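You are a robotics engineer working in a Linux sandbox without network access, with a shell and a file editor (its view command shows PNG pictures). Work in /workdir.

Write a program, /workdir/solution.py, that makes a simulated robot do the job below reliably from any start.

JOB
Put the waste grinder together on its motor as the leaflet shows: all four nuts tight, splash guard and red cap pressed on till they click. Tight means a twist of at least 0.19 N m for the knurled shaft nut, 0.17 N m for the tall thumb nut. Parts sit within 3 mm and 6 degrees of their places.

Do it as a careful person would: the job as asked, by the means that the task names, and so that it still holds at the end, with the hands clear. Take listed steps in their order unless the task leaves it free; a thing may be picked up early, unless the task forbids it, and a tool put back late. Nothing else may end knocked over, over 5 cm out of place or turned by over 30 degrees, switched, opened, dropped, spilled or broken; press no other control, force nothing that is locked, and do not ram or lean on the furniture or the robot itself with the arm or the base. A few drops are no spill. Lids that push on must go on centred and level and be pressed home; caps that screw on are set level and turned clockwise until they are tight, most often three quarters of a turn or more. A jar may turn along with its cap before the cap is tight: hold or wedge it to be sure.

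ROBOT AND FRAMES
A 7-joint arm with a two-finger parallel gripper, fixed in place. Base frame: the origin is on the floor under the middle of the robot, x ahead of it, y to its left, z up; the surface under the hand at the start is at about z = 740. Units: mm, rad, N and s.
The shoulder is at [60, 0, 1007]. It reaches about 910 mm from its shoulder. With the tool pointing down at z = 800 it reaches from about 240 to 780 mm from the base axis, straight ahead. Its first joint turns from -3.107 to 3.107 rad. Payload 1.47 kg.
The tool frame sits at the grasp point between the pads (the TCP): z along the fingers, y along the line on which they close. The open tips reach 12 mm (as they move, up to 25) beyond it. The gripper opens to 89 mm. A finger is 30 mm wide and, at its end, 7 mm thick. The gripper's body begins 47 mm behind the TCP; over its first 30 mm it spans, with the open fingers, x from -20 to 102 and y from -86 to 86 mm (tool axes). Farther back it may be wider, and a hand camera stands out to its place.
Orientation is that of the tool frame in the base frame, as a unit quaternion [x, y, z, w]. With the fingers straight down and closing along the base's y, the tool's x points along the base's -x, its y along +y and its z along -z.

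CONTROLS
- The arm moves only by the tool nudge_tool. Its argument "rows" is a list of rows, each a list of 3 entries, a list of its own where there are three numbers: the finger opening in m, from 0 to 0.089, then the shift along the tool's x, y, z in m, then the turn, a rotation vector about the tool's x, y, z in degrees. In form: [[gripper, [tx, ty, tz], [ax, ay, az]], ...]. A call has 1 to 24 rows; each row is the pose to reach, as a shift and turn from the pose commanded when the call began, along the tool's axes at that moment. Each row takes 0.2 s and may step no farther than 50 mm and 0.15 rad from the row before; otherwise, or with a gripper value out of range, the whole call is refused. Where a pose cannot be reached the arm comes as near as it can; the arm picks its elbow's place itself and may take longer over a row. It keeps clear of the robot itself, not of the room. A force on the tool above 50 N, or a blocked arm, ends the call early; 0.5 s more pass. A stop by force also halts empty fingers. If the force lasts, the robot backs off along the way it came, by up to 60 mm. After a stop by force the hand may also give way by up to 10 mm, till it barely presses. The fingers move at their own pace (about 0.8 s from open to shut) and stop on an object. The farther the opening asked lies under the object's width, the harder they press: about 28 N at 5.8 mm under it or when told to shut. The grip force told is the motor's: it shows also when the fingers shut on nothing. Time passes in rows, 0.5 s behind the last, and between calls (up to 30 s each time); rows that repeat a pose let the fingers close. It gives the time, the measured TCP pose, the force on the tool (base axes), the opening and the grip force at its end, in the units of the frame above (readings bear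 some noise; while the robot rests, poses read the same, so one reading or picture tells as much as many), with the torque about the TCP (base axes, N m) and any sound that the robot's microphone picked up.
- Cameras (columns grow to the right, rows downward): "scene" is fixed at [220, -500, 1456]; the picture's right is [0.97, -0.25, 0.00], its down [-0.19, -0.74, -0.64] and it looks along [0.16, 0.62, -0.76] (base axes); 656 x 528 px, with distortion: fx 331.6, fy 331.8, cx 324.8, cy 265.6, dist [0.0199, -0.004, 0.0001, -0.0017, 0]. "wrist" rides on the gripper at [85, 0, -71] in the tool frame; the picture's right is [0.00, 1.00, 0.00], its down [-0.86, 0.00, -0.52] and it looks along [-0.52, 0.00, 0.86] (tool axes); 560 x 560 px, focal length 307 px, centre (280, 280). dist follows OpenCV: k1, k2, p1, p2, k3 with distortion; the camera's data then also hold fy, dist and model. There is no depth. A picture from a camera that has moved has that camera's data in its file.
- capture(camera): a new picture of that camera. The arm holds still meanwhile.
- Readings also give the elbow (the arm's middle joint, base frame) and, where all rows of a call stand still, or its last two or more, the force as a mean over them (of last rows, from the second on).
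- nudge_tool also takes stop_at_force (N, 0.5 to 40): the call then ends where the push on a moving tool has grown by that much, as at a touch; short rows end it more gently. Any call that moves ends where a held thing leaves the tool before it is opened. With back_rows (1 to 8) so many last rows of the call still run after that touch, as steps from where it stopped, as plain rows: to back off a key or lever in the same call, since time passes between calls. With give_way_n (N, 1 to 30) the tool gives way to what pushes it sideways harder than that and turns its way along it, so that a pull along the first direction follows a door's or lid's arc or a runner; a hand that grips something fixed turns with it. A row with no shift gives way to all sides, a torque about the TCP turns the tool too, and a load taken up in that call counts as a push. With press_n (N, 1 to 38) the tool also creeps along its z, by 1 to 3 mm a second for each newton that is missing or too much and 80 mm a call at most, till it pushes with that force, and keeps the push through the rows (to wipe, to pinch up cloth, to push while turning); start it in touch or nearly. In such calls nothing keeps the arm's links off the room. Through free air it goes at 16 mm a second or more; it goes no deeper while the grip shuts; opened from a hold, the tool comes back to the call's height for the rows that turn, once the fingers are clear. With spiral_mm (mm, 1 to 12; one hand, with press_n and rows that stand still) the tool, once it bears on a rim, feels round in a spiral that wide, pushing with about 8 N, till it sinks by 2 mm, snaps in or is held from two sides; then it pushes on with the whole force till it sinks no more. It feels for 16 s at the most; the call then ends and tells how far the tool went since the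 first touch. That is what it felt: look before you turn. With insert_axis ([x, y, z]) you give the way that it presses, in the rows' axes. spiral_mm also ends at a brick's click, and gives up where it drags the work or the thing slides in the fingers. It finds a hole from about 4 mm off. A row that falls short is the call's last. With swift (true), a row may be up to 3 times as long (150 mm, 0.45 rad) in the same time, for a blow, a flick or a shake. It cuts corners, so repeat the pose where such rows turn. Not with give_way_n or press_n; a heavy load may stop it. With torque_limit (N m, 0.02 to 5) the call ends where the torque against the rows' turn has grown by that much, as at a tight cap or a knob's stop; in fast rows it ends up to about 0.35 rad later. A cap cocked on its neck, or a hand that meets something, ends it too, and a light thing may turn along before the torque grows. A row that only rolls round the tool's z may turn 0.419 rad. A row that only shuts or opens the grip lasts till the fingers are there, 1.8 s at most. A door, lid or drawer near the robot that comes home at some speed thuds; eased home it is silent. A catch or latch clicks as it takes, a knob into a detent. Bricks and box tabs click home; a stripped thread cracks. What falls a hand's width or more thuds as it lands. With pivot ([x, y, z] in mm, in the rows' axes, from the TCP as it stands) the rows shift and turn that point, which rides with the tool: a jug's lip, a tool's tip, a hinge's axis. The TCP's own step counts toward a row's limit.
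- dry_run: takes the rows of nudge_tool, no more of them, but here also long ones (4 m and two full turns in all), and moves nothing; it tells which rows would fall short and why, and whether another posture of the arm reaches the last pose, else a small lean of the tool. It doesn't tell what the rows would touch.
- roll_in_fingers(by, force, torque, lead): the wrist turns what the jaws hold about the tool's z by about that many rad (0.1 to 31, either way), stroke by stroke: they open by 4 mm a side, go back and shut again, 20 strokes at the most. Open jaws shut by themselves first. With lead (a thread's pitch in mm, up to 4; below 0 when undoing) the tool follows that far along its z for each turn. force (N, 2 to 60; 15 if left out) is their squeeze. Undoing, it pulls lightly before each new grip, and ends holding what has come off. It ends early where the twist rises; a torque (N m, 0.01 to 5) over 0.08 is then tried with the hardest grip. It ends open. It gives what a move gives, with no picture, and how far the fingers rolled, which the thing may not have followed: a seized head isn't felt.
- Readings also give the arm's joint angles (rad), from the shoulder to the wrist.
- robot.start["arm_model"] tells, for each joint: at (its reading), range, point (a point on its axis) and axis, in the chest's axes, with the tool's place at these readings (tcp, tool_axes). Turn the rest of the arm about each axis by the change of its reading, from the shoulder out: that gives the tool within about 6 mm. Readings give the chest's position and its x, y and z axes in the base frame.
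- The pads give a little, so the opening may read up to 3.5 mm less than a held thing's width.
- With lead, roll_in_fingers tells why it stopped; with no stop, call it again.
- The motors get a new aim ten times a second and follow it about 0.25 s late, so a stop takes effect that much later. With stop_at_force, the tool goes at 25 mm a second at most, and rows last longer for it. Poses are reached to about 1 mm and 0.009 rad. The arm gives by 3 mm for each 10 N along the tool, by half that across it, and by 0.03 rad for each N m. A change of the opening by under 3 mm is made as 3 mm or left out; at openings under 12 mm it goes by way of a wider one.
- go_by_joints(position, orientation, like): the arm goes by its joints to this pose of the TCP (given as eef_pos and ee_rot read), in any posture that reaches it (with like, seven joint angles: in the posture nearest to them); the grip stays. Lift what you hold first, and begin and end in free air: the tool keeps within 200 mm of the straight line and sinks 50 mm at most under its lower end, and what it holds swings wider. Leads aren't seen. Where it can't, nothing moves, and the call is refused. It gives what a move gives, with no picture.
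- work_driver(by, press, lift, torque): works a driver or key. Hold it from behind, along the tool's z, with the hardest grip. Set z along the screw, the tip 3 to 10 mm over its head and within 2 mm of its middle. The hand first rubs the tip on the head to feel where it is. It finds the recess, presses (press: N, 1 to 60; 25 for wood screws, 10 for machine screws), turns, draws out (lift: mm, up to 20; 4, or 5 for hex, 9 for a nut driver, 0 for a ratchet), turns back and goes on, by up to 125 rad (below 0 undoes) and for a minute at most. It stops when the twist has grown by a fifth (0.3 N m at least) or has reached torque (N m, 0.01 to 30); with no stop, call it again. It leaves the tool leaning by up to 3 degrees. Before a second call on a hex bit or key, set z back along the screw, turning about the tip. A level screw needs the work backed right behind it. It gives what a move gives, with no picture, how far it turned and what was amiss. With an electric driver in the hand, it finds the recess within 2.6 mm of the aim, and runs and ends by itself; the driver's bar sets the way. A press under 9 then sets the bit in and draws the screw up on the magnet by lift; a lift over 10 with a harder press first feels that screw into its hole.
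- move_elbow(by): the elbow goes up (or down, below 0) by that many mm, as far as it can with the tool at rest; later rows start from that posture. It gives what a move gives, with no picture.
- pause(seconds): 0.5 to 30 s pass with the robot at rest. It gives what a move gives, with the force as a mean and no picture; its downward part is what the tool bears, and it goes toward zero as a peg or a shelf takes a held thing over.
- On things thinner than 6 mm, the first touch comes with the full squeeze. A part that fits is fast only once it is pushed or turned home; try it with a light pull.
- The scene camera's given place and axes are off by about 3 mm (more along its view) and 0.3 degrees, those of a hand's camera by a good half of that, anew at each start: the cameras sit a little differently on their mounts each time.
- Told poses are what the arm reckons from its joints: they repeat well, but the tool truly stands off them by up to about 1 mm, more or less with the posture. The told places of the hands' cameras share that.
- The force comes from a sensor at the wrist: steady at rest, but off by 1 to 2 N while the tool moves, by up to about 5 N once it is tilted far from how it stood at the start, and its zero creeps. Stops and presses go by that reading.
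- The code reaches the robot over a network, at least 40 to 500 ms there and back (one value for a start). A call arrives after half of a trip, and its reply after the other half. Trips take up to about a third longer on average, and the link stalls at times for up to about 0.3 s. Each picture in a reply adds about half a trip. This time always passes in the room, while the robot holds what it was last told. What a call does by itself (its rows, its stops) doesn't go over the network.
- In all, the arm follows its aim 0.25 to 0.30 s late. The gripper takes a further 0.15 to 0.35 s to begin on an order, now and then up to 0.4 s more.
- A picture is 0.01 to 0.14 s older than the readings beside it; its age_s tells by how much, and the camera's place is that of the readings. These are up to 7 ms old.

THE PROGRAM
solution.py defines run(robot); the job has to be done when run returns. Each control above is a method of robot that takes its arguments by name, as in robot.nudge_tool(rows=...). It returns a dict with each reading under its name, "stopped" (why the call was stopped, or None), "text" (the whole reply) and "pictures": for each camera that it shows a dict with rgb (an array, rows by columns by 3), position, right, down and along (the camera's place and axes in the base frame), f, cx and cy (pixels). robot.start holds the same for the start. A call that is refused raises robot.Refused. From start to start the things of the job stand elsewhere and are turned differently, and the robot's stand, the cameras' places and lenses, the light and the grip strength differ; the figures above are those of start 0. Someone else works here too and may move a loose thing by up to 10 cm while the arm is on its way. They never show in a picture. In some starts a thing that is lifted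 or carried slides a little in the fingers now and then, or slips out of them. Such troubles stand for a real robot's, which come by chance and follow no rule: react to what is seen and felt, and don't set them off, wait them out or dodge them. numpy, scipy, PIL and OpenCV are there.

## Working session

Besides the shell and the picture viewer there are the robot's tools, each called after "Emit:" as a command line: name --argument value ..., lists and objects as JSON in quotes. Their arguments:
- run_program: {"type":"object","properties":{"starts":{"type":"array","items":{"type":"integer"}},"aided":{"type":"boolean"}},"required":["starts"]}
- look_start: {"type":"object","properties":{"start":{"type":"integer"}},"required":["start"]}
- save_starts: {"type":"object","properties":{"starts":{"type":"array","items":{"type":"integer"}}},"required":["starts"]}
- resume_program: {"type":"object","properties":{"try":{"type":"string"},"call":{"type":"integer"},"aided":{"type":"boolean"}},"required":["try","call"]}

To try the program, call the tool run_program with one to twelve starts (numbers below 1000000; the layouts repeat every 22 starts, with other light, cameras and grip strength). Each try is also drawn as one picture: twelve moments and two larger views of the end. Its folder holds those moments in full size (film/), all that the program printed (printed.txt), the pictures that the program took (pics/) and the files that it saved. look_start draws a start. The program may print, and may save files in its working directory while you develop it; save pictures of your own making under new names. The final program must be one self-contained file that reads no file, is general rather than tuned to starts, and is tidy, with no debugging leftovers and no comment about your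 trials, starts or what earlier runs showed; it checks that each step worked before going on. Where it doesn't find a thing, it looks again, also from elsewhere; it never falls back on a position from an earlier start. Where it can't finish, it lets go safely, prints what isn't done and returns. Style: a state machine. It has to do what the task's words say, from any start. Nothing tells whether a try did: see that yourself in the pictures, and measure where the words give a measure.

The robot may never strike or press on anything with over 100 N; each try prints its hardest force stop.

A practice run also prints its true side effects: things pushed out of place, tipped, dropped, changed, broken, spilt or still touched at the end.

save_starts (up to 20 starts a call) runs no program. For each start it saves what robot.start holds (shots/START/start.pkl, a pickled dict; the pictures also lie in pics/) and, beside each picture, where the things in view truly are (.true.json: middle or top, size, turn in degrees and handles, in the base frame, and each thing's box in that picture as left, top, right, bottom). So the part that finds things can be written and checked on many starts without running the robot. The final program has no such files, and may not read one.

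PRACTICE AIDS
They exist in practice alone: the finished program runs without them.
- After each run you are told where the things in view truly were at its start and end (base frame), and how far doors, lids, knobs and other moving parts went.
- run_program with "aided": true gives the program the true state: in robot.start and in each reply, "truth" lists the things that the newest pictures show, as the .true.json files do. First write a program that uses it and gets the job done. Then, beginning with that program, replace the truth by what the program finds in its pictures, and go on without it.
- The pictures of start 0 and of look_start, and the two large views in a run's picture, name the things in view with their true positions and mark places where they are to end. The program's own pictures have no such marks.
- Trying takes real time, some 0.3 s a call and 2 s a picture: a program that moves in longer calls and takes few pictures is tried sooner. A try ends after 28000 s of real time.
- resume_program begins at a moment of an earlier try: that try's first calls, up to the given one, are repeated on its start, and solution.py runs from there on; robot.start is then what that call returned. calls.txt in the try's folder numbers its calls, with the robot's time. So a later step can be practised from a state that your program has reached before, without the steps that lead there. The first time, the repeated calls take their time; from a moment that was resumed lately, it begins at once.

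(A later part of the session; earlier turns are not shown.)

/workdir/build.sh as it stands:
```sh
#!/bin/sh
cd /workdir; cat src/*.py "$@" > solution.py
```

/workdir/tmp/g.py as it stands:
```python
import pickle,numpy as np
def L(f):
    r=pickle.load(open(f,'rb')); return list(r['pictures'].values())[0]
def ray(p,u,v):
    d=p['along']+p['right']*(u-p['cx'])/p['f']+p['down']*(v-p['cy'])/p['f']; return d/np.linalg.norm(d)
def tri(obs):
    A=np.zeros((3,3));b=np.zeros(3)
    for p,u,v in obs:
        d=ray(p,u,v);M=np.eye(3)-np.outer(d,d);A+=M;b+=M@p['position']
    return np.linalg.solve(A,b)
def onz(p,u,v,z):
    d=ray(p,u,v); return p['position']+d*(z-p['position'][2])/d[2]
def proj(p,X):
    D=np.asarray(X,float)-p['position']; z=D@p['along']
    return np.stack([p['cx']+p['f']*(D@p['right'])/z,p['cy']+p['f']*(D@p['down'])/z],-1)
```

```bash
cd /workdir && cat src/50* src/60*
```

```text
# ---------------------------------------------------------------- planning grips

@dataclass
class Hold:
    """How a kind is gripped: the pads meet it at `level`, `aside` from its axis, and reach `bite` lower.

    The fingers come down `gap` wider than its `width`, rolled by `roll` round its axis, plumb or on a `slant`,
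    and go to the opening `shut`. It stays true in them if they lean by `lean` at most; it may be `play` narrower.
    """
    width: float
    level: float
    bite: float
    gap: float = 16.0
    aside: float = 0.0
    shut: float = 0.0
    roll: float = 0.0
    slant: bool = False
    lean: float = 1.0
    play: float = 4.0
    cost: float = 0.0


HOLDS = {
    "seal": Hold(29, 5.5, 3.5, shut=25.5), "spacer": Hold(22, 6, 4), "plate": Hold(26, 11.5, 5, 12),
    "lug": Hold(16, 6.5, 4.5, 14), "shaft nut": Hold(25.6, 10, 6), "ring": Hold(5, 39, 13, 17, 54.5, lean=0.15),
    "hopper": Hold(79, 75, 6.5, 10), "thumb nut": Hold(25, 48, 5), "guard": Hold(29, 9, 6, 14, 30.5),
    "cap": Hold(22, 12, 6.5),
}
LYING_HOLDS = [Hold(25, 46.8, 9.5)] + [Hold(25, 46.8, 5, 11, roll=roll) for roll in (0, 0.26, -0.26)]
NUT_BY_SHANK = Hold(14, 24, 4.5, cost=4)
NUT_BY_ENDS = Hold(53.6, 26.8, 7, 12, cost=6)
LUG_BY_ENDS = Hold(24.6, 6.5, 4.5, 14, 4.3, cost=3)
LUG_ANYHOW = Hold(26, 6.5, 4.5, 16, play=14, cost=10)
GUARD_PRESS = Hold(70, 14.7, 0.01, 0)
LEANS = np.radians([0, 8, -8, 16, -16, 23, -23, 30, -30, 38])
ALL_LEANS = np.radians(np.arange(-46, 61, 2))
TURNING_LEANS = np.radians([28, -28, 36, -36, 44, -44, 52, 60])
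RISES = np.array([0, 8, 17, 27, 40, 55, 75, 100, 125, 150, 175, 200, 230])
RELEASE_GAP = 10.0
COSTLY = 32.0


def ways_to_hold(thing, thorough):
    """Each hold for the thing, with the headings, side steps and leans at which it applies."""
    hold, along, across = HOLDS[thing.kind], thing.heading + circle(2), thing.heading + TURN / 4
    leans = ALL_LEANS if thorough else LEANS[np.abs(LEANS) < hold.lean]
    if thing.overturned:
        tube = thing.solids[0]
        height = (thing.pose @ shift(z=tube.high / 2))[2, 3] - TABLE
        hold = replace(hold, width=min(hold.width, 2 * tube.radius), level=tube.high / 2, bite=min(7, height - 1.2))
        headings = circle(12) if thing.inverted and thing.kind in ROUND else along
        return [(hold, headings, [0], each) for each in (TURNING_LEANS, leans)]
    if thing.lying:
        ways = [(hold, along, [0], leans) for hold in LYING_HOLDS]
        return ways + [(NUT_BY_SHANK, along, [0], leans), (NUT_BY_ENDS, across + circle(2), [0], leans)] * thorough
    if thing.kind == "lug":
        ways = [(hold, along, [0], leans), (LUG_BY_ENDS, [across], [-LUG_BY_ENDS.aside], leans),
                (LUG_BY_ENDS, [across + math.pi], [LUG_BY_ENDS.aside], leans)]
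        return ways + [(LUG_ANYHOW, circle(36), [-3, 0, 3], leans)] * thorough
    if thorough:
        return [(replace(hold, gap=10, slant=slant, cost=3 * slant), circle(180), {hold.aside, -hold.aside}, leans)
                for slant in (False, True)]
    return [(hold, thing.heading + circle(24), {hold.aside, -hold.aside}, leans)]


def grips(thing, hold, headings, asides, leans):
    """Tool poses that take the thing, upright or leaning on a corner of the pads."""
    heading, lean, aside = (each.ravel() for each in np.meshgrid(headings, leans, list(asides)))
    slope, side = np.tan(np.abs(lean)) + 1e-9, np.where(lean < 0, -1, 1)
    behind = (np.minimum(30 * np.cos(lean), hold.bite / slope) - hold.bite * slope) / 2
    corner = shift(*(thing.pose @ shift(z=hold.level))[:3, 3]) @ rz(heading) @ shift(-side * behind, aside, -hold.bite)
    tools = corner @ facing(0, lean) @ shift(15 * side, 0, -tip_reach(hold.width))
    return thing.pose @ rz(hold.roll) @ inv(thing.pose) @ tools


def distrust(tools, mishaps):
    """The cost of being like the tool poses at which something went wrong."""
    cost = np.zeros(tools.shape[:-2])
    for mishap in mishaps:
        step = inv(mishap) @ tools
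        near = np.linalg.norm(step[..., :3, 3], axis=-1) < 30
        cost += 6 * near * step[..., 1, 1] ** 20 * (1 + step[..., 2, 2] ** 60)
    return cost


def effort(tools, opening, obstacles, straight, sweep=0.0, slant=False):
    """The cost of coming down to each tool pose: infinite where the arm can't, more where it leans or is cramped.

    The last `straight` mm must be plumb, and there must be room to turn by `sweep` either way.
    """
    shape, tools = tools.shape[:-2], tools.reshape(-1, 4, 4)
    _, first, back = np.unique(np.round(tools[:, :3] * [20, 20, 20, 1]).reshape(-1, 12) + 0.0, True, True, axis=0)
    tools, balls = tools[first], hand_balls(opening)
    joints, wrist, good = posture(tools)
    good &= posture(shift(z=straight) @ tools)[2] & (tools[:, 2, 2] < -0.1)
    lean, roll = np.arccos(np.clip(-tools[:, 2, 2], -1, 1)), np.abs(joints[:, 6])
    stretch = np.exp((np.minimum(np.linalg.norm(wrist, axis=-1), 700) - STRETCH) / 12)
    strain = 4 * lean + stretch + 0.3 * joints[:, 4] ** 2 + 0.1 * roll ** 2 + 6 * (roll > 2.98)
    rough, cost = np.full((2, len(tools)), np.inf)
    rough[good] = strain[good] + cramp(clearances(tools[good], joints[good], balls, obstacles))
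    best = np.argsort(rough)[:min(500, np.isfinite(rough).sum())]
    ways = raised(tools[best, None], RISES, slant)
    for angle in (sweep, -sweep) if sweep else ():
        ways = np.concatenate([ways, turned(tools[best], (tools[best] @ shift(z=20))[:, :3, 3], angle)[:, None]], 1)
    way_joints, _, reached = posture(ways)
    smooth = reached.all(1) & np.all(np.abs(way_joints - joints[best, None]) < 1.5, (1, 2))
    cost[best] = np.where(smooth, strain[best] + cramp(clearances(ways, way_joints, balls, obstacles).min(1)), np.inf)
    return cost[back.ravel()].reshape(shape)


def cramp(rooms):
    """The cost of leaving so little room to the obstacles; the first of them is the table."""
    return np.where(rooms.min(-1) > 1, (8 * np.exp(-np.maximum(rooms[..., 1:], 0) / 4)).sum(-1), np.inf)


# ---------------------------------------------------------------- the leaflet

@dataclass
class Step:
    """A kind's seats in the frame of what it goes `on`; it comes down plumb from `drop` mm above them.

    It first bears `proud` mm over its seat, and is left to rest, screwed to a `twist` (N m) or pressed till it clicks.
    """
    kind: str
    on: str
    seats: np.ndarray
    drop: float
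    proud: float = 0.0
    twist: float = 0.0
    clicks: bool = False


ANY_TURN = rz(circle(24))
PLATE_LEAD = 0.05  # The shaft nut takes the plate along a little as it gets tight.
LEAFLET = [
    Step("seal", "motor", shift(z=FLOOR) @ ANY_TURN, 55),
    Step("spacer", "motor", shift(z=112) @ ANY_TURN, 45),
    Step("plate", "motor", shift(z=122) @ rz(TURN / 4 + PLATE_LEAD + circle(2)), 35),
    *[Step("lug", "plate", rz([side]) @ shift(PIN_CIRCLE, 0, 3), 22) for side in circle(2)],
    Step("shaft nut", "motor", shift(z=138) @ ANY_TURN, 22, 7.5, twist=0.19),
    Step("ring", "motor", shift(z=FLOOR) @ ANY_TURN, 55),
    Step("hopper", "motor", shift(z=[RIM]), 48),
    *[Step("thumb nut", "motor", shift(x, y, 120) @ ANY_TURN, 27, 7.5, twist=0.17) for x, y in STUDS],
    Step("guard", "hopper", shift(z=72.6) @ ANY_TURN, 20, 1.0, clicks=True),
    Step("cap", "hopper", shift(-INLET_CIRCLE, 0, 58.7) @ ANY_TURN, 22, 1.3, clicks=True),
]
STAND_UP = Step("thumb nut", "holder", (PEGS[:, None] @ ANY_TURN).reshape(-1, 4, 4), 24)


@dataclass
class Move:
    """A part's way from where it is to a goal."""
    thing: Thing
    step: Step
    hold: Hold
    tool: np.ndarray
    goal: np.ndarray
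    cost: float


def cheapest(moves):
    return min(filter(None, moves), key=lambda move: move.cost, default=None)


def plan_move(thing, step, goals, obstacles, mishaps, extras=0.0, thorough=False):
    """The cheapest grip and goal, of goals that cost `extras` more; None if no grip serves both ends.

    A round part that is upside down is laid on the side that faces away from the hand.
    """
    moves, spins = [], thing.inverted and thing.kind in ROUND
    for hold, *choices in ways_to_hold(thing, thorough):
        tools = grips(thing, hold, *choices)
        taking = effort(tools, hold.width + hold.gap, obstacles + [thing], 15, slant=hold.slant)
        taking += distrust(tools, mishaps) + hold.cost
        best = [k for k in np.argsort(taking)[:24 if thorough else None] if np.isfinite(taking[k])]
        if best:
            grasps = inv(thing.pose) @ tools[best, None]
            spun = goals @ rz(-np.arctan2(grasps[..., 1, 2], grasps[..., 0, 2]) * spins)
            ends = spun @ grasps
            putting = effort(ends, min(hold.width + RELEASE_GAP, 89), obstacles, step.drop, 0.4 * bool(step.twist))
            costs = taking[best, None] + putting + distrust(ends, mishaps) + extras
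            grip, goal = np.unravel_index(costs.argmin(), costs.shape)
            moves.append(Move(thing, step, hold, tools[best[grip]], spun[grip, goal], costs[grip, goal]))
    return cheapest(move for move in moves if move.cost < COSTLY)


def rests_for(thing):
    """How the thing may be left on the table, and at what cost.

    An overturned one is turned back by a quarter turn, or so far that it tips the rest of the way, if there is room.
    """
    if not thing.overturned:
        return np.array([LYING if thing.lying else LEVEL]), np.zeros(1)
    angles = np.linspace(0, TURN / 4, 31)
    poses = np.array([tipped(thing.kind, TURN / 4 * thing.inverted + angle) for angle in angles])
    balance = np.argmax([Thing(thing.kind, pose).bounds[0][2] for pose in poses])
    short, drops = [0, round(0.3 * balance), round(0.6 * balance), -1], np.array([[2.5], [6]])
    return (shift(z=drops) @ poses[short]).reshape(-1, 4, 4), (12 * angles[short] + 0.3 * drops).ravel()


def free_spots(thing, bench, obstacles):
    """Roomy spots on the table within easy reach, and their costs; a thumb nut may roll, so it keeps off the edge."""
    middle, size = thing.bounds
    x, y = (each.ravel() for each in np.meshgrid(np.arange(size - 225, 130, 15), np.arange(-320, 260, 15)))
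    points = (bench @ shift(x, y))[:, :3, 3]
    room = np.min([other.distance(points + [0, 0, 6]) for other in obstacles], 0) - size
    merit = (np.minimum(room, 40) + 0.3 * np.minimum(np.linalg.norm(points - bench[:3, 3], axis=1), 190)
             - 0.08 * np.abs(np.linalg.norm((points - SHOULDER)[:, :2], axis=1) - 480))
    if thing.kind == "thumb nut":
        merit -= 0.4 * np.maximum(-80 - x, 0) + 0.08 * np.linalg.norm(points - middle, axis=1)
    chosen = [k for k in np.argsort(-merit) if room[k] > 8][:24:6]
    return shift(*points[chosen].T), -0.1 * merit[chosen]


def free_places(thing, bench, obstacles, heading):
    """The poses in which the thing may be left at the free spots, and their costs.

    `heading` is the handiest turn; a part that is left overturned needs room for a leaning hand instead.
    """
    (spots, spot_costs), (rests, rest_costs), turns = free_spots(thing, bench, obstacles), rests_for(thing), circle(24)
    places = spots[:, None] @ rz(heading + turns)
    unhandy = 4 * np.abs(wrap(turns))[:, None] * (thing.reclining or thing.kind not in ROUND)
    if thing.overturned:
        next_grips = places[:, :, None] @ shift(z=32) @ facing(circle(2), np.radians([-44, 44]))
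        awkward = np.minimum(effort(next_grips, 45, obstacles, 15).min(-1, keepdims=True), 14) - 4
        unhandy = np.where(rests[:, 2, 2] < 0.1, awkward, 0.25 * unhandy)
    goals = places[:, :, None] @ rests
    return goals.reshape(-1, 4, 4), (unhandy + rest_costs + spot_costs[:, None, None]).ravel()


# ---------------------------------------------------------------- moving about

WAY_MARKS = 17


def drawn_back(tool):
    """The pose, nearer to the shoulder and higher."""
    out = (tool[:3, 3] - SHOULDER) * [1, 1, 0]
    step = unit(out) * (400 - np.linalg.norm(out)) + [0, 0, max(1070 - tool[2, 3], 0)]
    return shift(*step) @ tool


class Mover:
    """Moves the hand, and what it holds, clear of the things that are known."""

    def __init__(self, robot):
        self.arm = Arm(robot)
        self.loose, self.built, self.room = [], [], []
        self.held, self.slant = None, False

    @property
    def obstacles(self):
        return self.loose + self.built + self.room

    def carried(self):
        """The held part, in the base frame."""
        return replace(self.held, pose=self.arm.pose @ self.held.pose)

    def balls(self):
        load = self.held.skin if self.held else np.zeros((0, 3))
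        return np.vstack([hand_balls(self.arm.opening), np.c_[load, np.zeros(len(load))]])

    def headroom(self, tool):
        """How far the tool must rise to pass over everything."""
        sky = max([TABLE + SHAFT_TOP] + [thing.skin[:, 2].max() for thing in self.built]) + 30
        return max(sky - lowest(tool, self.balls()), 0)

    def climb(self, tool, start, end, **options):
        """Goes up or down over a tool pose, from one height over it to another."""
        heights = np.linspace(start, end, 2 + int(abs(end - start) / 25))
        return self.arm.trace(raised(tool, heights[1:], self.slant), **options)

    def lift(self):
        for _ in range(3):
            height = self.headroom(self.arm.aim)
            if height < 3 or not self.climb(self.arm.aim, 0, height):
                return
            if self.held:
                break
        raise Trouble(f"stopped while lifting: {self.arm.stopped}")

    def room_on(self, route):
        """How much room a way by the joints leaves, up to what is enough."""
        marks = [self.arm.joints, *posture(np.array(route))[0]]
        joints = np.vstack([np.linspace(a, b, 25) for a, b in zip(marks, marks[1:])])
        rooms = clearances(chain(joints)[2], joints, self.balls(), self.obstacles).min(1)
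        return min(rooms.min(), 12, rooms[0] - 1, rooms[-1] - 1)

    def travel(self, pose):
        """Lifts the hand and takes it to a pose in free air."""
        self.lift()
        self.slant = False
        first, last = drawn_back(self.arm.aim), drawn_back(pose)
        for mark in max([pose], [first, pose], [last, pose], [first, last, pose], key=self.room_on):
            joints = np.array([posture(self.arm.aim)[0], posture(mark)[0]])
            legs = 1 + int(abs(joints[1, 0] - joints[0, 0]) / 0.9)
            for leg in [*chain(np.linspace(*joints, legs + 1)[1:-1])[2], mark]:
                self.arm.swing(leg, gently=bool(self.held))

    def arrive(self, tool, height, slant=False):
        """Takes the hand over a tool pose, no lower than `height`; returns how high over it the hand is."""
        height = max(height, self.headroom(tool))
        self.travel(raised(tool, height, slant))
        self.slant = slant
        return height

    def low_way(self, height, end):
        """The level way toward a pose at a height over the hand, as far as there is room on it and above it."""
        balls, start = self.balls(), raised(self.arm.aim, height, self.slant)
        way = chain(np.linspace(*posture(np.array([start, end]))[0], WAY_MARKS))[2]
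        lows = lowest(way, balls)
        way = shift(z=lows[0] - lows) @ way
        above = raised(way[:, None], RISES)
        joints, _, good = posture(above)
        good &= clearances(above, joints, balls, self.obstacles).min(-1) > 12
        return way[:np.argmin(np.r_[good.all(1) & posture(way)[2], False])]

    def convey(self, tool, height):
        """Like `arrive`, but keeps the held part low over the table for as much of the way as it can."""
        if self.carried().skin[:, 2].min() < TABLE + 20:
            ways = {low: self.low_way(low, raised(tool, height)) for low in (30, 50, 70)}
            low = max(ways, key=lambda low: len(ways[low]) - low / 25 + 9 * (len(ways[low]) == WAY_MARKS))
            if len(ways[low]) > 2:
                if self.climb(self.arm.aim, 0, low):
                    raise Trouble(f"stopped while lifting: {self.arm.stopped}")
                self.slant = False
                for mark in ways[low][:0:-4][::-1]:
                    self.arm.swing(mark, gently=True)
                if len(ways[low]) == WAY_MARKS:
                    return max(self.arm.aim[2, 3] - tool[2, 3], height)
        return self.arrive(tool, height)
```

```bash
cd /workdir && cat src/70*
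```

```text
# ---------------------------------------------------------------- looking round

LOOKOUTS = np.array([(-220, -140), (-80, -360), (-80, -300), (0, -220), (0, -60),
                     (-160, 20), (-160, 220), (-80, 220), (0, 220)])


def moved_by(before, after):
    """The farthest that any point of a thing has moved."""
    return np.linalg.norm(after.skin - before.skin, axis=1).max()


class Looker(Mover):
    """Finds the bench and keeps track of the things on it."""

    def __init__(self, robot):
        super().__init__(robot)
        self.bench, self.rounds, self.strays, self.handled = None, 0, [], set()
        self.built = [Thing("motor", shift(z=TABLE))]

    @property
    def motor(self):
        return self.built[0]

    def place_motor(self, pose):
        """Takes note of where the motor is, with all that is on it."""
        change = pose @ inv(self.motor.pose)
        for thing in self.built + self.strays:
            thing.pose = change @ thing.pose

    def others(self, thing):
        return [other for other in self.obstacles if other is not thing]

    def lacking(self, kind):
        return STOCK[kind] - sum(thing.kind == kind for thing in self.loose + self.built)

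    def draw_in(self):
        """Brings the hand away from the robot's mast and over its foot, where no wall is; returns that place."""
        tool = turned(self.arm.pose, SHOULDER, max(outward(self.arm.pose[:3, 3]) - 1, 0))
        home = shift(*SHOULDER) @ rz(outward(tool[:3, 3])) @ shift(200, 0, 230)
        self.arm.trace([tool, shift(*(home - tool)[:3, 3]) @ tool])
        return home

    def spot_motor(self, home):
        """Looks outward for the motor; tells whether it shows."""
        def in_reach(thing):
            return 250 < apart(thing.pose, shift(*SHOULDER)) < 850

        found = []
        for heading in (2.85, 2.2, -2.2, -2.85):
            self.arm.swing(home @ facing(heading))
            ahead = (home @ shift(300))[:3, 3]
            found += candidates([self.arm.picture()], LOOKS["motor"], ahead, 520, 4, allowed=in_reach)
        found = [each for each in found if each.seen > 300]
        if found:
            self.place_motor(max(found, key=lambda each: each.score).pose)
        return bool(found)

    def measure_motor(self):
        """Measures the motor from three sides, and with it how the camera sits; tells whether that worked."""
        rough = self.motor.pose
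        over = drawn_in(shift(*rough[:2, 3], TABLE + 205) @ facing(outward(rough[:3, 3])))
        views = []
        for roll in (-2.1, 0, 2.1):
            self.travel(over @ rz(roll))
            views.append(self.arm.picture())
        motor, mount = gauge_motor(views, rough)
        if motor.score > FOUND:
            self.place_motor(motor.pose)
            self.arm.mount = mount
        return motor.score > FOUND

    def look_down(self, x, y):
        """A picture from high over a place in the bench frame."""
        place = self.bench @ shift(x, y)
        out = max(apart(place, shift(*SHOULDER)), 380)
        eye = shift(*SHOULDER[:2], TABLE + 390) @ rz(outward(place[:3, 3])) @ shift(out)
        tool = eye @ facing(0, 0.54)
        self.travel(drawn_in(shift(*(eye - tool @ CAMERA)[:3, 3]) @ tool))
        return self.arm.picture()

    def look_round(self):
        """Pictures of the whole bench, each time from other places."""
        aside = min(self.rounds, 1) * 45 * np.array([math.cos(2.4 * self.rounds), math.sin(2.4 * self.rounds)])
        self.rounds += 1
        return [self.look_down(x, min(y, LOOKOUTS[:, 1].max())) for x, y in LOOKOUTS + aside]

    def vacant(self, thing, mounted=False):
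        """Whether the thing would lie on the bench, and not in a known one; if `mounted`, not in one of its kind."""
        middle = thing.bounds[0][None]
        x, y, _ = apply(inv(self.bench), middle)[0]
        others = [other for other in self.loose + self.built if other.kind == thing.kind or not mounted]
        if thing.overturned and min(other.distance(thing.skin).min() for other in others) < -2:
            return False
        return -262 < x < 320 and -385 < y < 330 and all(
            other.distance(middle)[0] > 4.5 * (other.kind == "thumb nut") for other in others)

    def discover(self, views, middle, reach):
        """Adds what is lacking and shows in the views: on the table, on a peg or where a stray part was to go."""
        known = list(self.loose)
        for kind in filter(self.lacking, STOCK):
            looks = [LOOKS[kind]] + [look for look in FALLEN if look.kind == kind and kind in self.handled]
            found = [thing for look in looks for thing in candidates(
                views, look, middle, reach, self.lacking(kind) + 3, self.obstacles, self.vacant)]
            if kind == "thumb nut":
                pegs = [peg for thing in self.loose if thing.kind == "holder" for peg in thing.pose @ PEGS]
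                stood = [refit(Thing(kind, peg), views, self.obstacles, 3) for peg in pegs]
                found += [each for each in stood if each.score > FOUND and painted(each, views, NUT_PAINTS)]
            strays = [refit(thing, views, self.obstacles) for thing in self.strays if thing.kind == kind]
            found += [each for each in strays if each.score > min(FOUND, LOOKS[kind].score)]
            for thing in sorted(found, key=lambda each: -each.score):
                if self.lacking(kind) and self.vacant(thing, thing in strays):
                    thing.doubtful = kind in self.handled and kind in (*ROLLERS, *MOUTHS) and thing not in strays
                    self.loose.append(thing)
        for thing in self.loose:
            if thing.reclining and thing not in known:
                thing.pose = refit(thing, views, self.others(thing)).pose

    def gone(self, thing, views):
        """Whether the views show the thing's place well, and the thing isn't there."""
        views = [view for view in views if view.sample(view.free, view.project(thing.skin)).mean() > 0.8]
        if not views:
            return False
        seen = refit(thing, views, self.others(thing))
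        shown = seen.seen > 0.6 * sum(len(view.edges_of(seen)[0]) for view in views)
        return shown and (seen.score < GONE or np.linalg.norm(seen.bounds[0] - thing.bounds[0]) > 9)

    def refresh(self, views, middle, reach):
        """Forgets what is gone and finds what is lacking round a place; tells whether all has stayed as it was."""
        before = self.loose
        self.loose = [thing for thing in before
                      if np.abs(thing.bounds[0] - middle).max() > reach or not self.gone(thing, views)]
        self.discover(views, middle, reach)
        return self.loose == before

    def sight(self, thing, views):
        """The thing as the views show it; a thumb nut that matches poorly may have rolled a little way."""
        look, others = LOOKS[thing.kind], self.others(thing)
        fits = [refit(thing, views, others, 8)]
        if thing.reclining and fits[0].score < look.score:
            fits += candidates(views, look, thing.bounds[0], 30, 3, others)
        return max(fits, key=lambda each: each.score)

    def look_closely(self, thing):
        """Pictures of a small part from all sides that there is room for."""
        views = []
        self.arm.set_jaw(60)
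        for side in thing.heading + circle(4):
            headings, leans, heights = np.meshgrid(side + np.array([0, 0.3, -0.3]), LEANS, [50, 75])
            tools = shift(*thing.bounds[0]) @ facing(headings, leans) @ shift(z=-heights)
            costs = effort(tools, 60, self.obstacles, 0) + np.abs(headings - side) + heights / 10
            if costs.min() < COSTLY:
                tool = tools.reshape(-1, 4, 4)[costs.argmin()]
                self.climb(tool, self.arrive(tool, 0), 0, stop_at_force=8)
                views.append(self.arm.picture())
        return views

    def follow_motor(self, views):
        """Takes note if the motor has been shifted or turned; tells whether it is still about there."""
        top = next((thing for thing in self.built if thing.kind == "hopper"), self.motor)
        seen = fit(top, views, window=5, others=self.others(top))
        if seen.score < FOUND:
            seen = fit_around(top, views, self.others(top), 14)
        if seen.score > FOUND and moved_by(top, seen) > 4:
            self.place_motor(seen.pose @ inv(top.pose) @ self.motor.pose)
        return seen.score > GONE

    def follow_base(self, base, view):
        """Measures anew what a part goes on, unless it shows at a flat angle; returns how that has moved."""
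        others = self.others(base) + ([self.carried()] if self.held else [])
        fits = [fit(base, [view], (3, 3, 0.03, 1e-4, 1e-4, 0.04), window, others) for window in (4, 10, 20)]
        if base.kind == "plate":
            fits.append(respin(fits[0], [view], others))
        seen = max(fits, key=lambda each: each.score)
        change = seen.pose @ inv(base.pose)
        if seen.seen < 60 or view.pose[2, 2] > -0.4:
            return np.eye(4)
        if base.kind in ("motor", "hopper"):
            if seen.score < FOUND or moved_by(base, seen) < 1.5:
                return np.eye(4)
            self.place_motor(change @ self.motor.pose)
        elif seen.score < GONE:
            raise Trouble(f"the {base.kind} is not where it was")
        else:
            base.pose = seen.pose
        return change

    def inspect(self, part):
        """The part as it shows on its seat; from higher up and turned if it doesn't show well."""
        def look():
            views = [self.arm.picture()]
            if part.kind in ROUND:
                return fit(part, views, (2, 2, 0.03, 1e-4, 1e-4, 0.15), 6, self.obstacles)
            return refit(part, views, self.obstacles, 6)

        seen = look()
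        if seen.score < GONE + 0.08:
            roll = -math.copysign(1.6, self.arm.joints[6])
            self.arrive(self.arm.aim @ rz(roll), 20)
            seen = max(seen, look(), key=lambda each: each.score)
        return seen
```

```bash
cd /workdir && cat src/80*
```

```text
# ---------------------------------------------------------------- handling a part

NEAR = 35.0
SPIRALS = [3, 5]
SLIDE = 8.0
PITCH, WELL_TIGHT = 1.25, 0.3


class Fitter(Looker):
    """Takes parts, and seats, screws and presses them."""

    def __init__(self, robot):
        super().__init__(robot)
        self.move = None

    def holding(self):
        return self.arm.squeeze > 2 and -self.move.hold.play < self.arm.opening - self.move.hold.width < 3

    def check_hold(self):
        if not self.holding():
            raise Trouble(f"the {self.move.thing.kind} is not in the fingers")

    def tool_for(self, pose):
        return pose @ inv(self.held.pose)

    def height_over(self, pose):
        return self.carried().pose[2, 3] - pose[2, 3]

    def feel_in(self, width):
        """Presses the part down and feels round with it; tells whether it has sunk or is held from two sides."""
        down = -self.arm.aim[2, :3]
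        end = self.arm.follow([self.arm.aim] * 2, press_n=12, spiral_mm=width, insert_axis=down.tolist())
        self.check_hold()
        self.arm.rise(1)
        return "two sides" in str(end)

    def lower(self, touch, spirals, leeway=2.2):
        """Lowers the part till it bears at a pose, feeling round where it is held up; tells whether it got there.

        It may bear up to `leeway` early, as it does when it has slid in the fingers; more, once it is felt to be in.
        """
        rest = self.arm.force[2]
        for _ in range(7):
            before = self.height_over(touch)
            room = lowest(self.arm.aim, hand_balls(self.arm.opening)) - TABLE - 1
            met = self.arm.rise(-min(before + 5, room), stop_at_force=5) or self.arm.force[2] > rest + 2
            self.check_hold()
            stuck = before - self.height_over(touch) < 1
            if self.height_over(touch) < (leeway if stuck else 2.2):
                return bool(met) or room < before + 2
            if stuck:
                if not spirals:
                    break
                leeway, spirals = SLIDE if self.feel_in(spirals[0]) else leeway, spirals[1:]
        return False

    def press(self):
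        """Pushes down harder and harder; tells whether the part has clicked."""
        start, clicks, rest = self.arm.aim, self.arm.clicks, self.arm.force[2]
        for depth in np.arange(2, 44, 2):
            blocked = "force" in str(self.arm.follow([shift(z=-depth) @ start]))
            if blocked or self.arm.clicks > clicks or self.arm.force[2] - rest > 35:
                break
        self.arm.move(shift(z=self.arm.pose[2, 3] - start[2, 3]) @ start)
        return self.arm.clicks > clicks

    def let_go(self):
        """Opens the fingers and rises off the part."""
        self.arm.set_jaw(self.move.hold.width + RELEASE_GAP)
        self.held = None
        self.climb(self.arm.aim, 0, NEAR)


class Wrench:
    """Turns a held nut about its axis, stroke by stroke, and follows it down its thread."""

    def __init__(self, arm, nut, width, step, obstacles):
        self.arm, self.step, self.width, self.gap = arm, step, width, width + RELEASE_GAP
        self.tool, self.centre, self.stride = shift(z=-0.5) @ arm.aim, nut.pose[:3, 3], 0.135
        if tilt_of(self.tool) > math.pi - 0.02:
            self.tool, self.stride = shift(*self.tool[:3, 3]) @ facing(heading_of(self.tool)), 0.39
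        self.angle, self.total, self.slips = 0.0, 0.0, 0
        self.first, self.last = (self.swing_room(way, obstacles) for way in (-1, 1))
        self.rest_force, self.rest_moment = arm.force, arm.moment

    def swing_room(self, way, obstacles):
        """How far the hand can turn one way round the nut."""
        angles = way * np.linspace(0, 1.35, 11)
        tools = shift(z=[[0], [-self.step.proud]]) @ turned(self.tool, self.centre, angles)
        joints, _, good = posture(tools)
        good &= (np.abs(joints[..., 6]) < 2.95) & (np.abs(joints - joints[:, :1]).max(-1) < 2)
        good &= clearances(tools, joints, hand_balls(self.gap), obstacles).min(-1) > 0.5
        return angles[max(np.argmin(np.r_[good.all(0), False]) - 1, 2)]

    def pose(self, angle, total):
        return shift(z=-min(PITCH * total / TURN, self.step.proud + 1)) @ turned(self.tool, self.centre, angle)

    def angles_to(self, end):
        return np.linspace(self.angle, end, 1 + math.ceil(abs(end - self.angle) / self.stride + 1e-6))[1:]

    def turn(self, end, **options):
        """Turns the nut till the hand is at an angle; tells whether it was stopped."""
        poses = [self.pose(angle, self.total + angle - self.angle) for angle in self.angles_to(end)]
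        stopped = self.arm.follow(poses, **options)
        if stopped:
            end = -heading_of(self.arm.pose @ inv(self.tool))
        self.angle, self.total = end, self.total + end - self.angle
        return bool(stopped)

    def centre_up(self):
        """Shifts the axis of turning toward where the nut pulls the hand."""
        pull = (self.arm.pose - self.arm.aim)[:3, 3] + 0.15 * (self.arm.force - self.rest_force)
        step = np.clip(0.5 * pull, -1.5, 1.5) * [1, 1, 0]
        self.centre, self.tool = self.centre + step, shift(*step) @ self.tool

    def twist(self):
        """The twist about the nut's axis."""
        lever = (self.arm.pose[:3, 3] - self.centre) / 1000
        return (self.arm.moment - self.rest_moment + np.cross(lever, self.arm.force - self.rest_force))[2]

    def regrip(self, end):
        """Takes the nut anew, with the hand at an angle."""
        self.arm.follow([self.pose(self.angle, self.total)], jaw=self.gap)
        self.arm.follow([self.pose(angle, self.total) for angle in self.angles_to(end)])
        self.angle, self.rest_force, self.rest_moment = end, self.arm.force, self.arm.moment
        self.arm.set_jaw(0)
        if abs(self.arm.opening - self.width) > 4:
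            raise Trouble(f"the {self.step.kind} has come off")
        self.centre_up()

    def tighten(self):
        """Turns in small steps; tells whether the nut has become well tight, or is tight and the fingers slip on it."""
        self.regrip(self.first)
        while self.angle < self.last:
            # The plate creeps round under the shaft nut, so that nut is hurried while it is still slack.
            hurry = self.step.kind == "shaft nut" and self.twist() < self.step.twist
            self.turn(min(self.angle + (0.1 if hurry else 0.05), self.last))
            self.slips += self.twist() > self.step.twist
            if self.twist() > WELL_TIGHT or self.slips > 10:
                return True
        return False

    def run_home(self):
        """Screws the nut down and tells whether it has become tight; if not, it screws the nut off again."""
        self.arm.move(self.tool)
        thread, snags = self.step.proud / PITCH * TURN, 0
        while self.total < thread + 3 * TURN and snags < 4:
            if not self.turn(self.last, torque_limit=0.13):
                self.centre_up()
            elif self.total > 0.7 * thread and self.tighten():
                return True
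            else:
                snags += 1
            self.regrip(self.first)
        for _ in range(math.ceil((min(self.total, thread + TURN) + 1) / (self.last - self.first))):
            self.regrip(self.last)
            self.turn(self.first)
        return False


# ---------------------------------------------------------------- the job

PATIENCE = 30


class Job(Fitter):
    """The state machine: each state returns the next one."""

    def __init__(self, robot):
        super().__init__(robot)
        self.todo, self.tries, self.mishaps = list(LEAFLET), 0, []
        self.located = self.surveyed = False

    def run(self):
        state = self.find_motor
        while state:
            try:
                state = state()
            except (Trouble, self.arm.robot.Refused) as trouble:
                print(f"Trouble: {trouble}")
                self.tries += 1
                state = self.recover if self.tries <= PATIENCE else self.give_up

    def base(self, step):
        """The thing that the step's part goes on."""
        return next((thing for thing in self.built + self.loose if thing.kind == step.on), None)

    def find_motor(self):
        self.lift()
        home = self.draw_in()
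        for turn in (0, 0.5, -0.25):
            if self.spot_motor(turned(home, SHOULDER, turn)) and self.measure_motor():
                if self.bench is None:
                    self.bench, self.room = self.motor.pose, [Thing("room", self.motor.pose)]
                self.located = True
                return self.survey
        raise Trouble("the motor is not to be seen")

    def survey(self):
        views = []
        for _ in range(2):
            views += self.look_round()
            if not self.follow_motor(views):
                self.located = False
                raise Trouble("the motor is not where it was")
            if len(self.room) == 1:
                leaflet = find_leaflet(views, self.bench)
                self.room += [leaflet, Thing("easel", leaflet.pose)]
            self.refresh(views, (self.bench @ shift(30, -30))[:3, 3], 440)
            if not any(map(self.lacking, STOCK)):
                break
        self.surveyed = True
        return self.plan

    def plan(self):
        if not self.todo:
            return self.finish
        self.tries += 1
        if self.tries > PATIENCE:
            return self.give_up
        if not self.surveyed and any(map(self.lacking, STOCK)):
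            return self.survey
        if any(thing.doubtful for thing in self.loose):
            return self.examine
        step = self.todo[0]
        things = [thing for thing in self.loose if thing.kind == step.kind]
        upright = [thing for thing in things if not thing.lying and not thing.inverted]
        reclining = [thing for thing in things if thing.reclining]
        self.move = (cheapest(self.way_aside(thing) for thing in self.loose if thing.leaning)
                     or cheapest(self.way_to(thing, step) for thing in upright)
                     or cheapest(self.way_up(thing) for thing in reclining if len(self.mishaps) < 3)
                     or cheapest(self.way_to(thing, STAND_UP) for thing in reclining)
                     or cheapest(map(self.way_aside, things))
                     or cheapest(self.way_aside(other) for thing in things for other in self.crowding(thing)))
        if not self.move:
            self.loose, self.mishaps = [thing for thing in self.loose if thing not in things], []
            raise Trouble(f"no way to take the {step.kind}" if things else f"no {step.kind} is to be seen")
        return self.size_up if self.move.step is STAND_UP else self.approach

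    def way_to(self, thing, step):
        """A move to one of the step's seats that is free."""
        base, others = self.base(step), self.others(thing)
        seats = [seat for seat in (base.pose @ step.seats if base else ())
                 if all(apart(seat, other.pose) > 8 for other in others if other.kind == thing.kind)]
        if step.twist and seats and apart(seats[0], thing.pose) < 8:
            seats = [min(seats, key=lambda seat: abs(heading_of(inv(seat) @ thing.pose)))]
        return plan_move(thing, step, np.array(seats), others, self.mishaps) if seats else None

    def way_aside(self, thing, without=None):
        """A move to a roomy place on the table, where the part can be taken as its step needs."""
        step = next(step for step in self.todo if step.kind == thing.kind)
        base = self.base(step) or self.motor
        heading = outward(thing.pose[:3, 3]) + math.pi if thing.kind in ROUND else heading_of(base.pose @ step.seats[0])
        others = [other for other in self.others(thing) if other is not without]
        goals, extras = free_places(thing, self.bench, others, heading)
        return plan_move(thing, Step(thing.kind, "table", goals, 20), goals, others, self.mishaps, extras, True)

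    def way_up(self, thing):
        """A move that stands a lying thumb nut on its end, farther from the table's edge than the holder is."""
        others = self.others(thing)
        spots, costs = free_spots(thing, self.bench, others)
        goals, extras = (spots[:, None] @ ANY_TURN).reshape(-1, 4, 4), np.repeat(costs, len(ANY_TURN))
        return plan_move(thing, Step(thing.kind, "table", goals, 20), goals, others, self.mishaps, extras)

    def crowding(self, thing):
        """The parts but for which the thing could be taken, or else those right beside it."""
        gaps = {other: other.distance(thing.skin).min() for other in self.loose
                if other is not thing and other.kind != "holder"}
        return ([other for other in gaps if gaps[other] < 80 and self.way_aside(thing, other)]
                or [other for other in gaps if gaps[other] < 25])

    def examine(self):
        """Finds out which way up a small part has landed."""
        thing = next(thing for thing in self.loose if thing.doubtful)
        views = self.look_closely(thing)
        self.loose.remove(thing)
        seen = fit_rest(thing, views, self.obstacles) if views else replace(thing, doubtful=False)
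        self.loose += [seen] * (seen.score > GONE + 0.12)
        self.surveyed = False
        return self.plan

    def size_up(self):
        """Measures the holder from above, since the hand won't see it well with a nut held upright."""
        holder = self.base(STAND_UP)
        tool = drawn_in(shift(*holder.pose[:2, 3], TABLE + 110) @ facing(outward(holder.pose[:3, 3])))
        self.climb(tool, self.arrive(tool, 0), 0)
        self.move.goal = self.follow_base(holder, self.arm.picture()) @ self.move.goal
        return self.approach

    def approach(self):
        move, arm = self.move, self.arm
        arm.set_jaw(move.hold.width + move.hold.gap)
        height = self.arrive(move.tool, NEAR, move.hold.slant)
        views = [arm.picture()]
        self.surveyed = False
        if not self.refresh(views, move.thing.bounds[0], 160):
            return self.plan
        if self.climb(move.tool, height, NEAR, stop_at_force=8):
            raise Trouble(f"something is in the way over the {move.thing.kind}")
        views.append(arm.picture())
        seen = self.sight(move.thing, views if move.thing.lying else views[-1:])
        if seen.score < GONE or np.linalg.norm(seen.bounds[0] - move.thing.bounds[0]) > 12:
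            self.loose.remove(move.thing)
            return self.plan
        off, move.tool = moved_by(move.thing, seen), seen.pose @ inv(move.thing.pose) @ move.tool
        move.thing.pose = seen.pose
        return self.grip if off < (3 if seen.leaning else 5) else self.plan

    def grip(self):
        move, arm = self.move, self.arm
        self.climb(move.tool, NEAR, 15, stop_at_force=6) or arm.move(move.tool, stop_at_force=6)
        if arm.pose[2, 3] > move.tool[2, 3] + 2:
            raise Trouble(f"the fingers met something by the {move.thing.kind}")
        arm.set_jaw(move.hold.shut)
        self.check_hold()
        self.loose.remove(move.thing)
        pose = inv(arm.pose) @ move.thing.pose
        pose[1, 3] = (inv(move.tool) @ move.thing.pose)[1, 3]
        self.held = Thing(move.thing.kind, pose)
        self.strays = [Thing(move.thing.kind, shift(z=move.step.proud) @ move.goal)] * (move.step.on != "table")
        self.handled.add(move.thing.kind)
        if move.step.twist and apart(move.thing.pose, move.goal) < 8:
            return self.screw
        mounted = np.linalg.norm((move.goal - move.thing.pose)[:3, 3]) < 3
        return self.swivel if mounted and move.thing.kind in ("plate", "lug") else self.carry

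    def swivel(self):
        """Turns a part that sits askew on its pin or shaft."""
        part, goal = self.carried(), self.move.goal
        self.arm.move(turned(self.arm.aim, part.pose[:3, 3], wrap(part.heading - heading_of(goal))))
        return self.release

    def carry(self):
        move, arm = self.move, self.arm
        tool = self.tool_for(move.goal)
        height = self.convey(tool, move.step.drop)
        self.check_hold()
        if self.climb(tool, height, move.step.drop, stop_at_force=8):
            raise Trouble(f"the {move.thing.kind} met something on its way down")
        return self.align

    def align(self):
        move, arm = self.move, self.arm
        if self.base(move.step):
            move.goal = self.follow_base(self.base(move.step), arm.picture()) @ move.goal
        arm.move(shift(z=move.step.drop) @ self.tool_for(move.goal))
        self.check_hold()
        return self.seat

    def seat(self):
        step, clicks = self.move.step, self.arm.clicks
        spirals = [] if step.on == "table" else SPIRALS
        seated = self.lower(shift(z=step.proud) @ self.move.goal, spirals, 2.2 if step.twist else 6.5)
        if step.clicks and self.arm.clicks > clicks:
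            return self.release
        if step.kind == "shaft nut" and self.height_over(self.move.goal) < step.proud - 3.5:
            self.held, self.move.thing = self.held.upended(), self.move.thing.upended()
            raise Trouble("the shaft nut slides over its thread, so it is upside down")
        if spirals and not seated:
            raise Trouble(f"the {step.kind} does not go onto its seat")
        return self.screw if step.twist else self.push if step.clicks else self.release

    def screw(self):
        move = self.move
        slid = self.height_over(move.goal) - move.step.proud
        if slid > 2.2:
            self.arm.set_jaw(move.hold.width + RELEASE_GAP)
            self.arm.rise(-slid)
            self.arm.set_jaw(0)
            self.check_hold()
        if not Wrench(self.arm, self.carried(), move.hold.width, move.step, self.obstacles).run_home():
            raise Trouble(f"the {move.thing.kind} does not get tight")
        return self.release

    def push(self):
        move, arm = self.move, self.arm
        if move.hold.aside:
            self.let_go()
            lid = Thing(move.thing.kind, move.goal)
            tools = grips(lid, GUARD_PRESS, circle(24), [0], LEANS)
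            tool = tools[effort(tools, GUARD_PRESS.width, self.obstacles, 15).argmin()]
            arm.set_jaw(GUARD_PRESS.width)
            self.climb(tool, self.arrive(tool, 15), 10)
            arm.move(shift(z=-3) @ tool, stop_at_force=5)
        if not self.press():
            raise Trouble(f"the {move.thing.kind} does not click")
        return self.release

    def release(self):
        if self.held:
            self.let_go()
        else:
            self.arm.rise(NEAR)
        if self.move.thing.overturned:
            self.loose.append(Thing(self.move.thing.kind, self.move.goal, doubtful=True).settled())
            self.move = None
            return self.plan
        return self.tick_off if self.move.step.twist or self.move.step.clicks else self.check

    def check(self):
        """Looks at a part that was left to rest; if it is askew or beside its seat, it will be set again."""
        part = Thing(self.move.thing.kind, self.move.goal)
        seen = self.inspect(part)
        if seen.score < GONE:
            raise Trouble(f"the {part.kind} is not where it was put")
        turn, off = abs(wrap(seen.heading - part.heading)), apart(seen.pose, part.pose)
        askew = part.kind not in ROUND and (turn > 0.037 or off > 4)
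        if self.move.step is self.todo[0] and not (askew and self.tries < PATIENCE / 2):
            return self.tick_off
        self.loose.append(seen)
        self.move, self.strays = None, []
        return self.plan

    def tick_off(self):
        self.built.append(Thing(self.todo.pop(0).kind, self.move.goal))
        self.move, self.strays, self.mishaps, self.tries = None, [], [], 0
        return self.plan

    def recover(self):
        if self.held and self.holding():
            self.mishaps.append(self.tool_for(self.move.goal))
            self.put_back()
        elif self.move:
            self.mishaps.append(self.move.tool)
        self.held = self.move = None
        if self.arm.squeeze > 2:
            self.arm.set_jaw(self.arm.opening + RELEASE_GAP)
        return self.survey if self.located else self.find_motor

    def put_back(self):
        """Sets the held part down where it was taken; a nut that has caught on its thread stays there."""
        thing = self.move.thing
        if self.move.step.twist and (apart(thing.pose, self.move.goal) < 8 or self.arm.rise(12, stop_at_force=8)):
            self.let_go()
            return
        tool = self.tool_for(thing.pose)
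        self.climb(tool, self.arrive(tool, 20, self.move.hold.slant), 20, stop_at_force=8)
        self.arm.move(shift(z=3) @ tool, stop_at_force=5)
        self.lower(thing.pose, SPIRALS if thing.skin[:, 2].min() > TABLE + 5 else [])
        self.let_go()
        self.loose.append(thing)

    def give_up(self):
        for way in (self.recover, self.set_down, self.lift):
            try:
                way()
            except (Trouble, self.arm.robot.Refused) as trouble:
                print(f"Trouble: {trouble}")
        print("Not done: " + ", ".join(step.kind for step in self.todo))

    def set_down(self):
        """Lets a part that is still held down onto whatever is under it."""
        if self.held:
            self.arm.rise(TABLE - self.carried().skin[:, 2].min() - 3, stop_at_force=4)
            self.let_go()

    def finish(self):
        self.lift()
        print("The grinder is together.")


def run(robot):
    Job(robot).run()
```

```bash
cd /workdir && ls tmp | grep -i -E "leaf|lf" ; ls runs | head -30; ls runs/001* runs/002* 2>/dev/null | head -40
```

```text
leaf.py
002_start1
004_start0
005_start0
008_start0
009_start8
010_start0
010_start1
010_start10
010_start2
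010_start3
010_start4
010_start5
010_start6
010_start7
010_start8
010_start9
011_start0
012_start0
013_start0
014_start0
015_start0
016_start0
017_start0
018_start0
019_start0
020_start0
021_start22
021_start23
021_start24
021_start25
runs/002_start1:
pics
```

```bash
cd /workdir && cat tmp/leaf.py | head -30; ls tmp/*.png | head -80; ls runs/004_start0/pics runs/005_start0/pics | head -50
```

```text
from g import *
import cv2
B=np.array([681,93,743.]);U=np.array([163,4,260.]);Y=np.array([-0.03,1,0]);Un=U/np.linalg.norm(U)
s=4
yy,vv=np.meshgrid(210-np.arange(420*s)/s,280-np.arange(280*s)/s)
X=B+yy[...,None]*Y+vv[...,None]*Un
best=np.full(yy.shape,1e9);out=np.zeros(yy.shape+(3,),np.uint8)
for k in range(6):
    p=L(f'../runs/005_start0/leaf{k}.pkl'); uv=proj(p,X).astype(np.float32)
    im=cv2.remap(p['rgb'],uv[...,0],uv[...,1],cv2.INTER_CUBIC)
    c=np.hypot((uv[...,0]-280)/1.6,(uv[...,1]-215))+1e4*((uv[...,1]>325)|(uv[...,1]<1)|(uv[...,0]<1)|(uv[...,0]>558))
    m=c<best;out[m]=im[m];best[m]=c[m]
g=out.astype(np.float32); bg=cv2.GaussianBlur(cv2.dilate(g.max(2),np.ones((91,91))),(0,0),30)
cv2.imwrite('a.png',np.clip(g/bg[...,None]*255,0,255)[...,::-1])
tmp/a.png
tmp/b.png
tmp/m_scene0.png
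tmp/m_scene1.png
tmp/m_wrist0.png
tmp/m_wrist1.png
runs/004_start0/pics:
000_scene.json
000_scene.png
000_wrist.json
000_wrist.png
003_wrist.json
003_wrist.png
005_wrist.json
005_wrist.png
008_wrist.json
008_wrist.png
011_wrist.json
011_wrist.png
012_scene.json
012_scene.png

runs/005_start0/pics:
000_scene.json
000_scene.png
000_wrist.json
000_wrist.png
003_wrist.json
003_wrist.png
006_wrist.json
006_wrist.png
008_wrist.json
008_wrist.png
010_wrist.json
010_wrist.png
013_wrist.json
013_wrist.png
015_wrist.json
015_wrist.png
021_wrist.json
021_wrist.png
026_wrist.json
026_wrist.png
031_wrist.json
031_wrist.png
036_wrist.json
036_wrist.png
041_wrist.json
041_wrist.png
046_wrist.json
046_wrist.png
050_wrist.json
050_wrist.png
055_wrist.json
055_wrist.png
060_wrist.json
```

```bash
cd /workdir/tmp && PYTHONPATH=../dev:. python3 leaf.py && python3 -c "
import cv2;im=cv2.imread('a.png');print(im.shape);cv2.imwrite('a.png',cv2.resize(im,(1400,933),interpolation=cv2.INTER_AREA))"
```

```text
Traceback (most recent call last):
  File "/workdir/tmp/leaf.py", line 2, in <module>
    import cv2
ModuleNotFoundError: No module named 'cv2'
```

View /workdir/tmp/a.png

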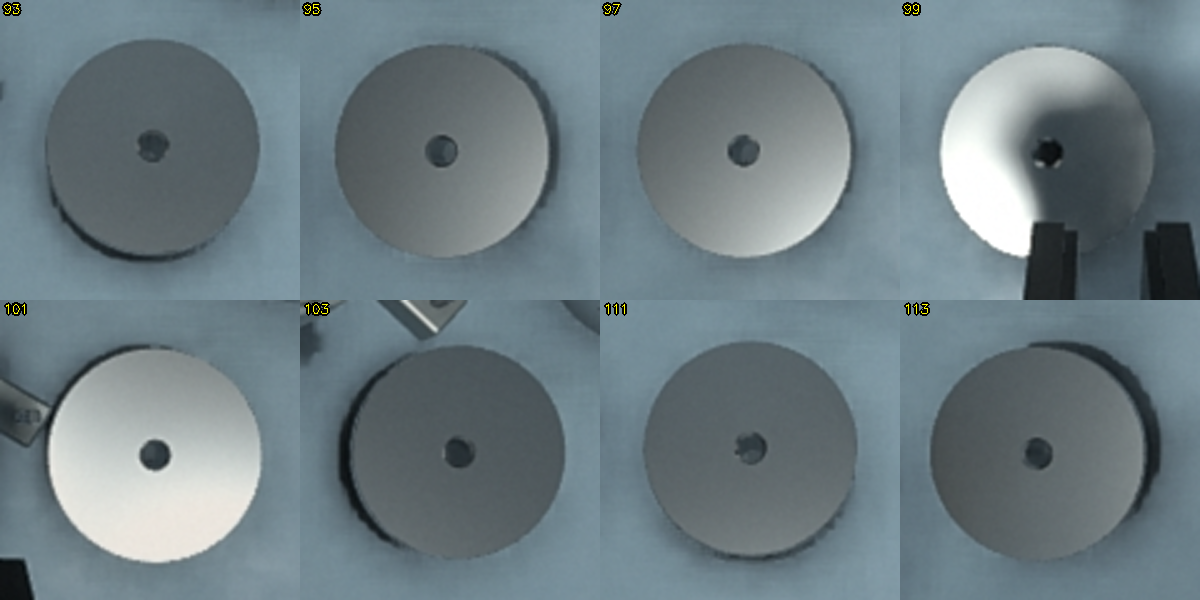

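```bash
cd /workdir/tmp && PYTHONPATH=$PYTHONPATH:../dev:. python3 leaf.py && python3 -c "
import cv2;im=cv2.imread('a.png');print(im.shape);cv2.imwrite('leaflet.png',cv2.resize(im,(1400,933),interpolation=cv2.INTER_AREA))"
```

```text
(1120, 1680, 3)[ WARN:0@0.993] global loadsave.cpp:1063 imwrite_ Unsupported depth image for selected encoder is fallbacked to CV_8U.
```

View /workdir/tmp/leaflet.png

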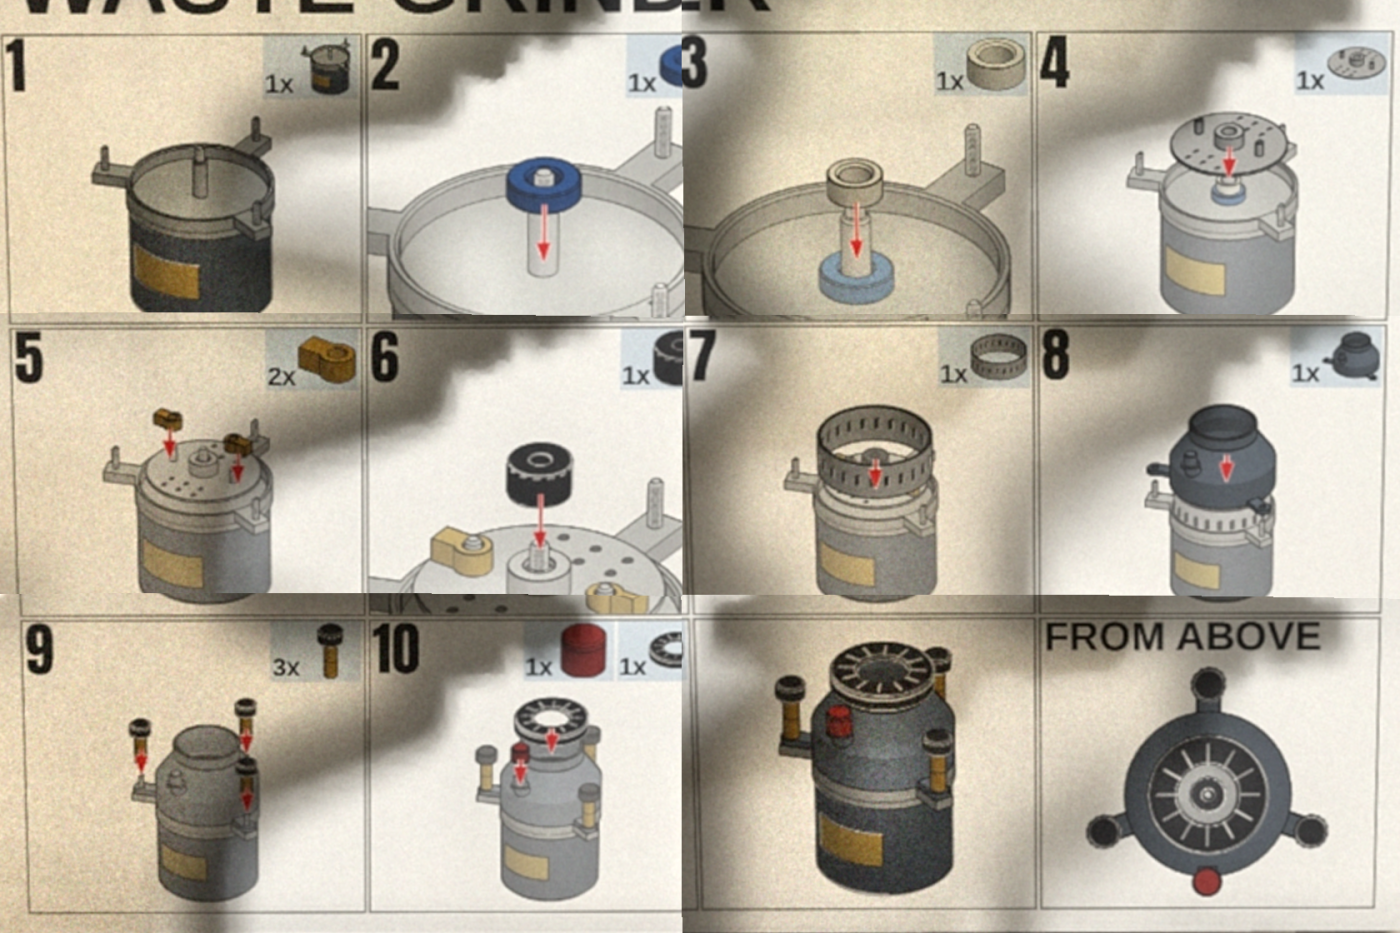

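```bash
cd /workdir && ./build.sh && wc solution.py && awk 'length>120' solution.py | wc -l && python3 -m pyflakes solution.py 2>&1 | head; grep -n -E "open\(|pickle|truth|imwrite" solution.py; cp solution.py tmp/solution_046.py
```

```text
 1962 11089 91833 solution.py
0
python3.13: No module named pyflakes
```

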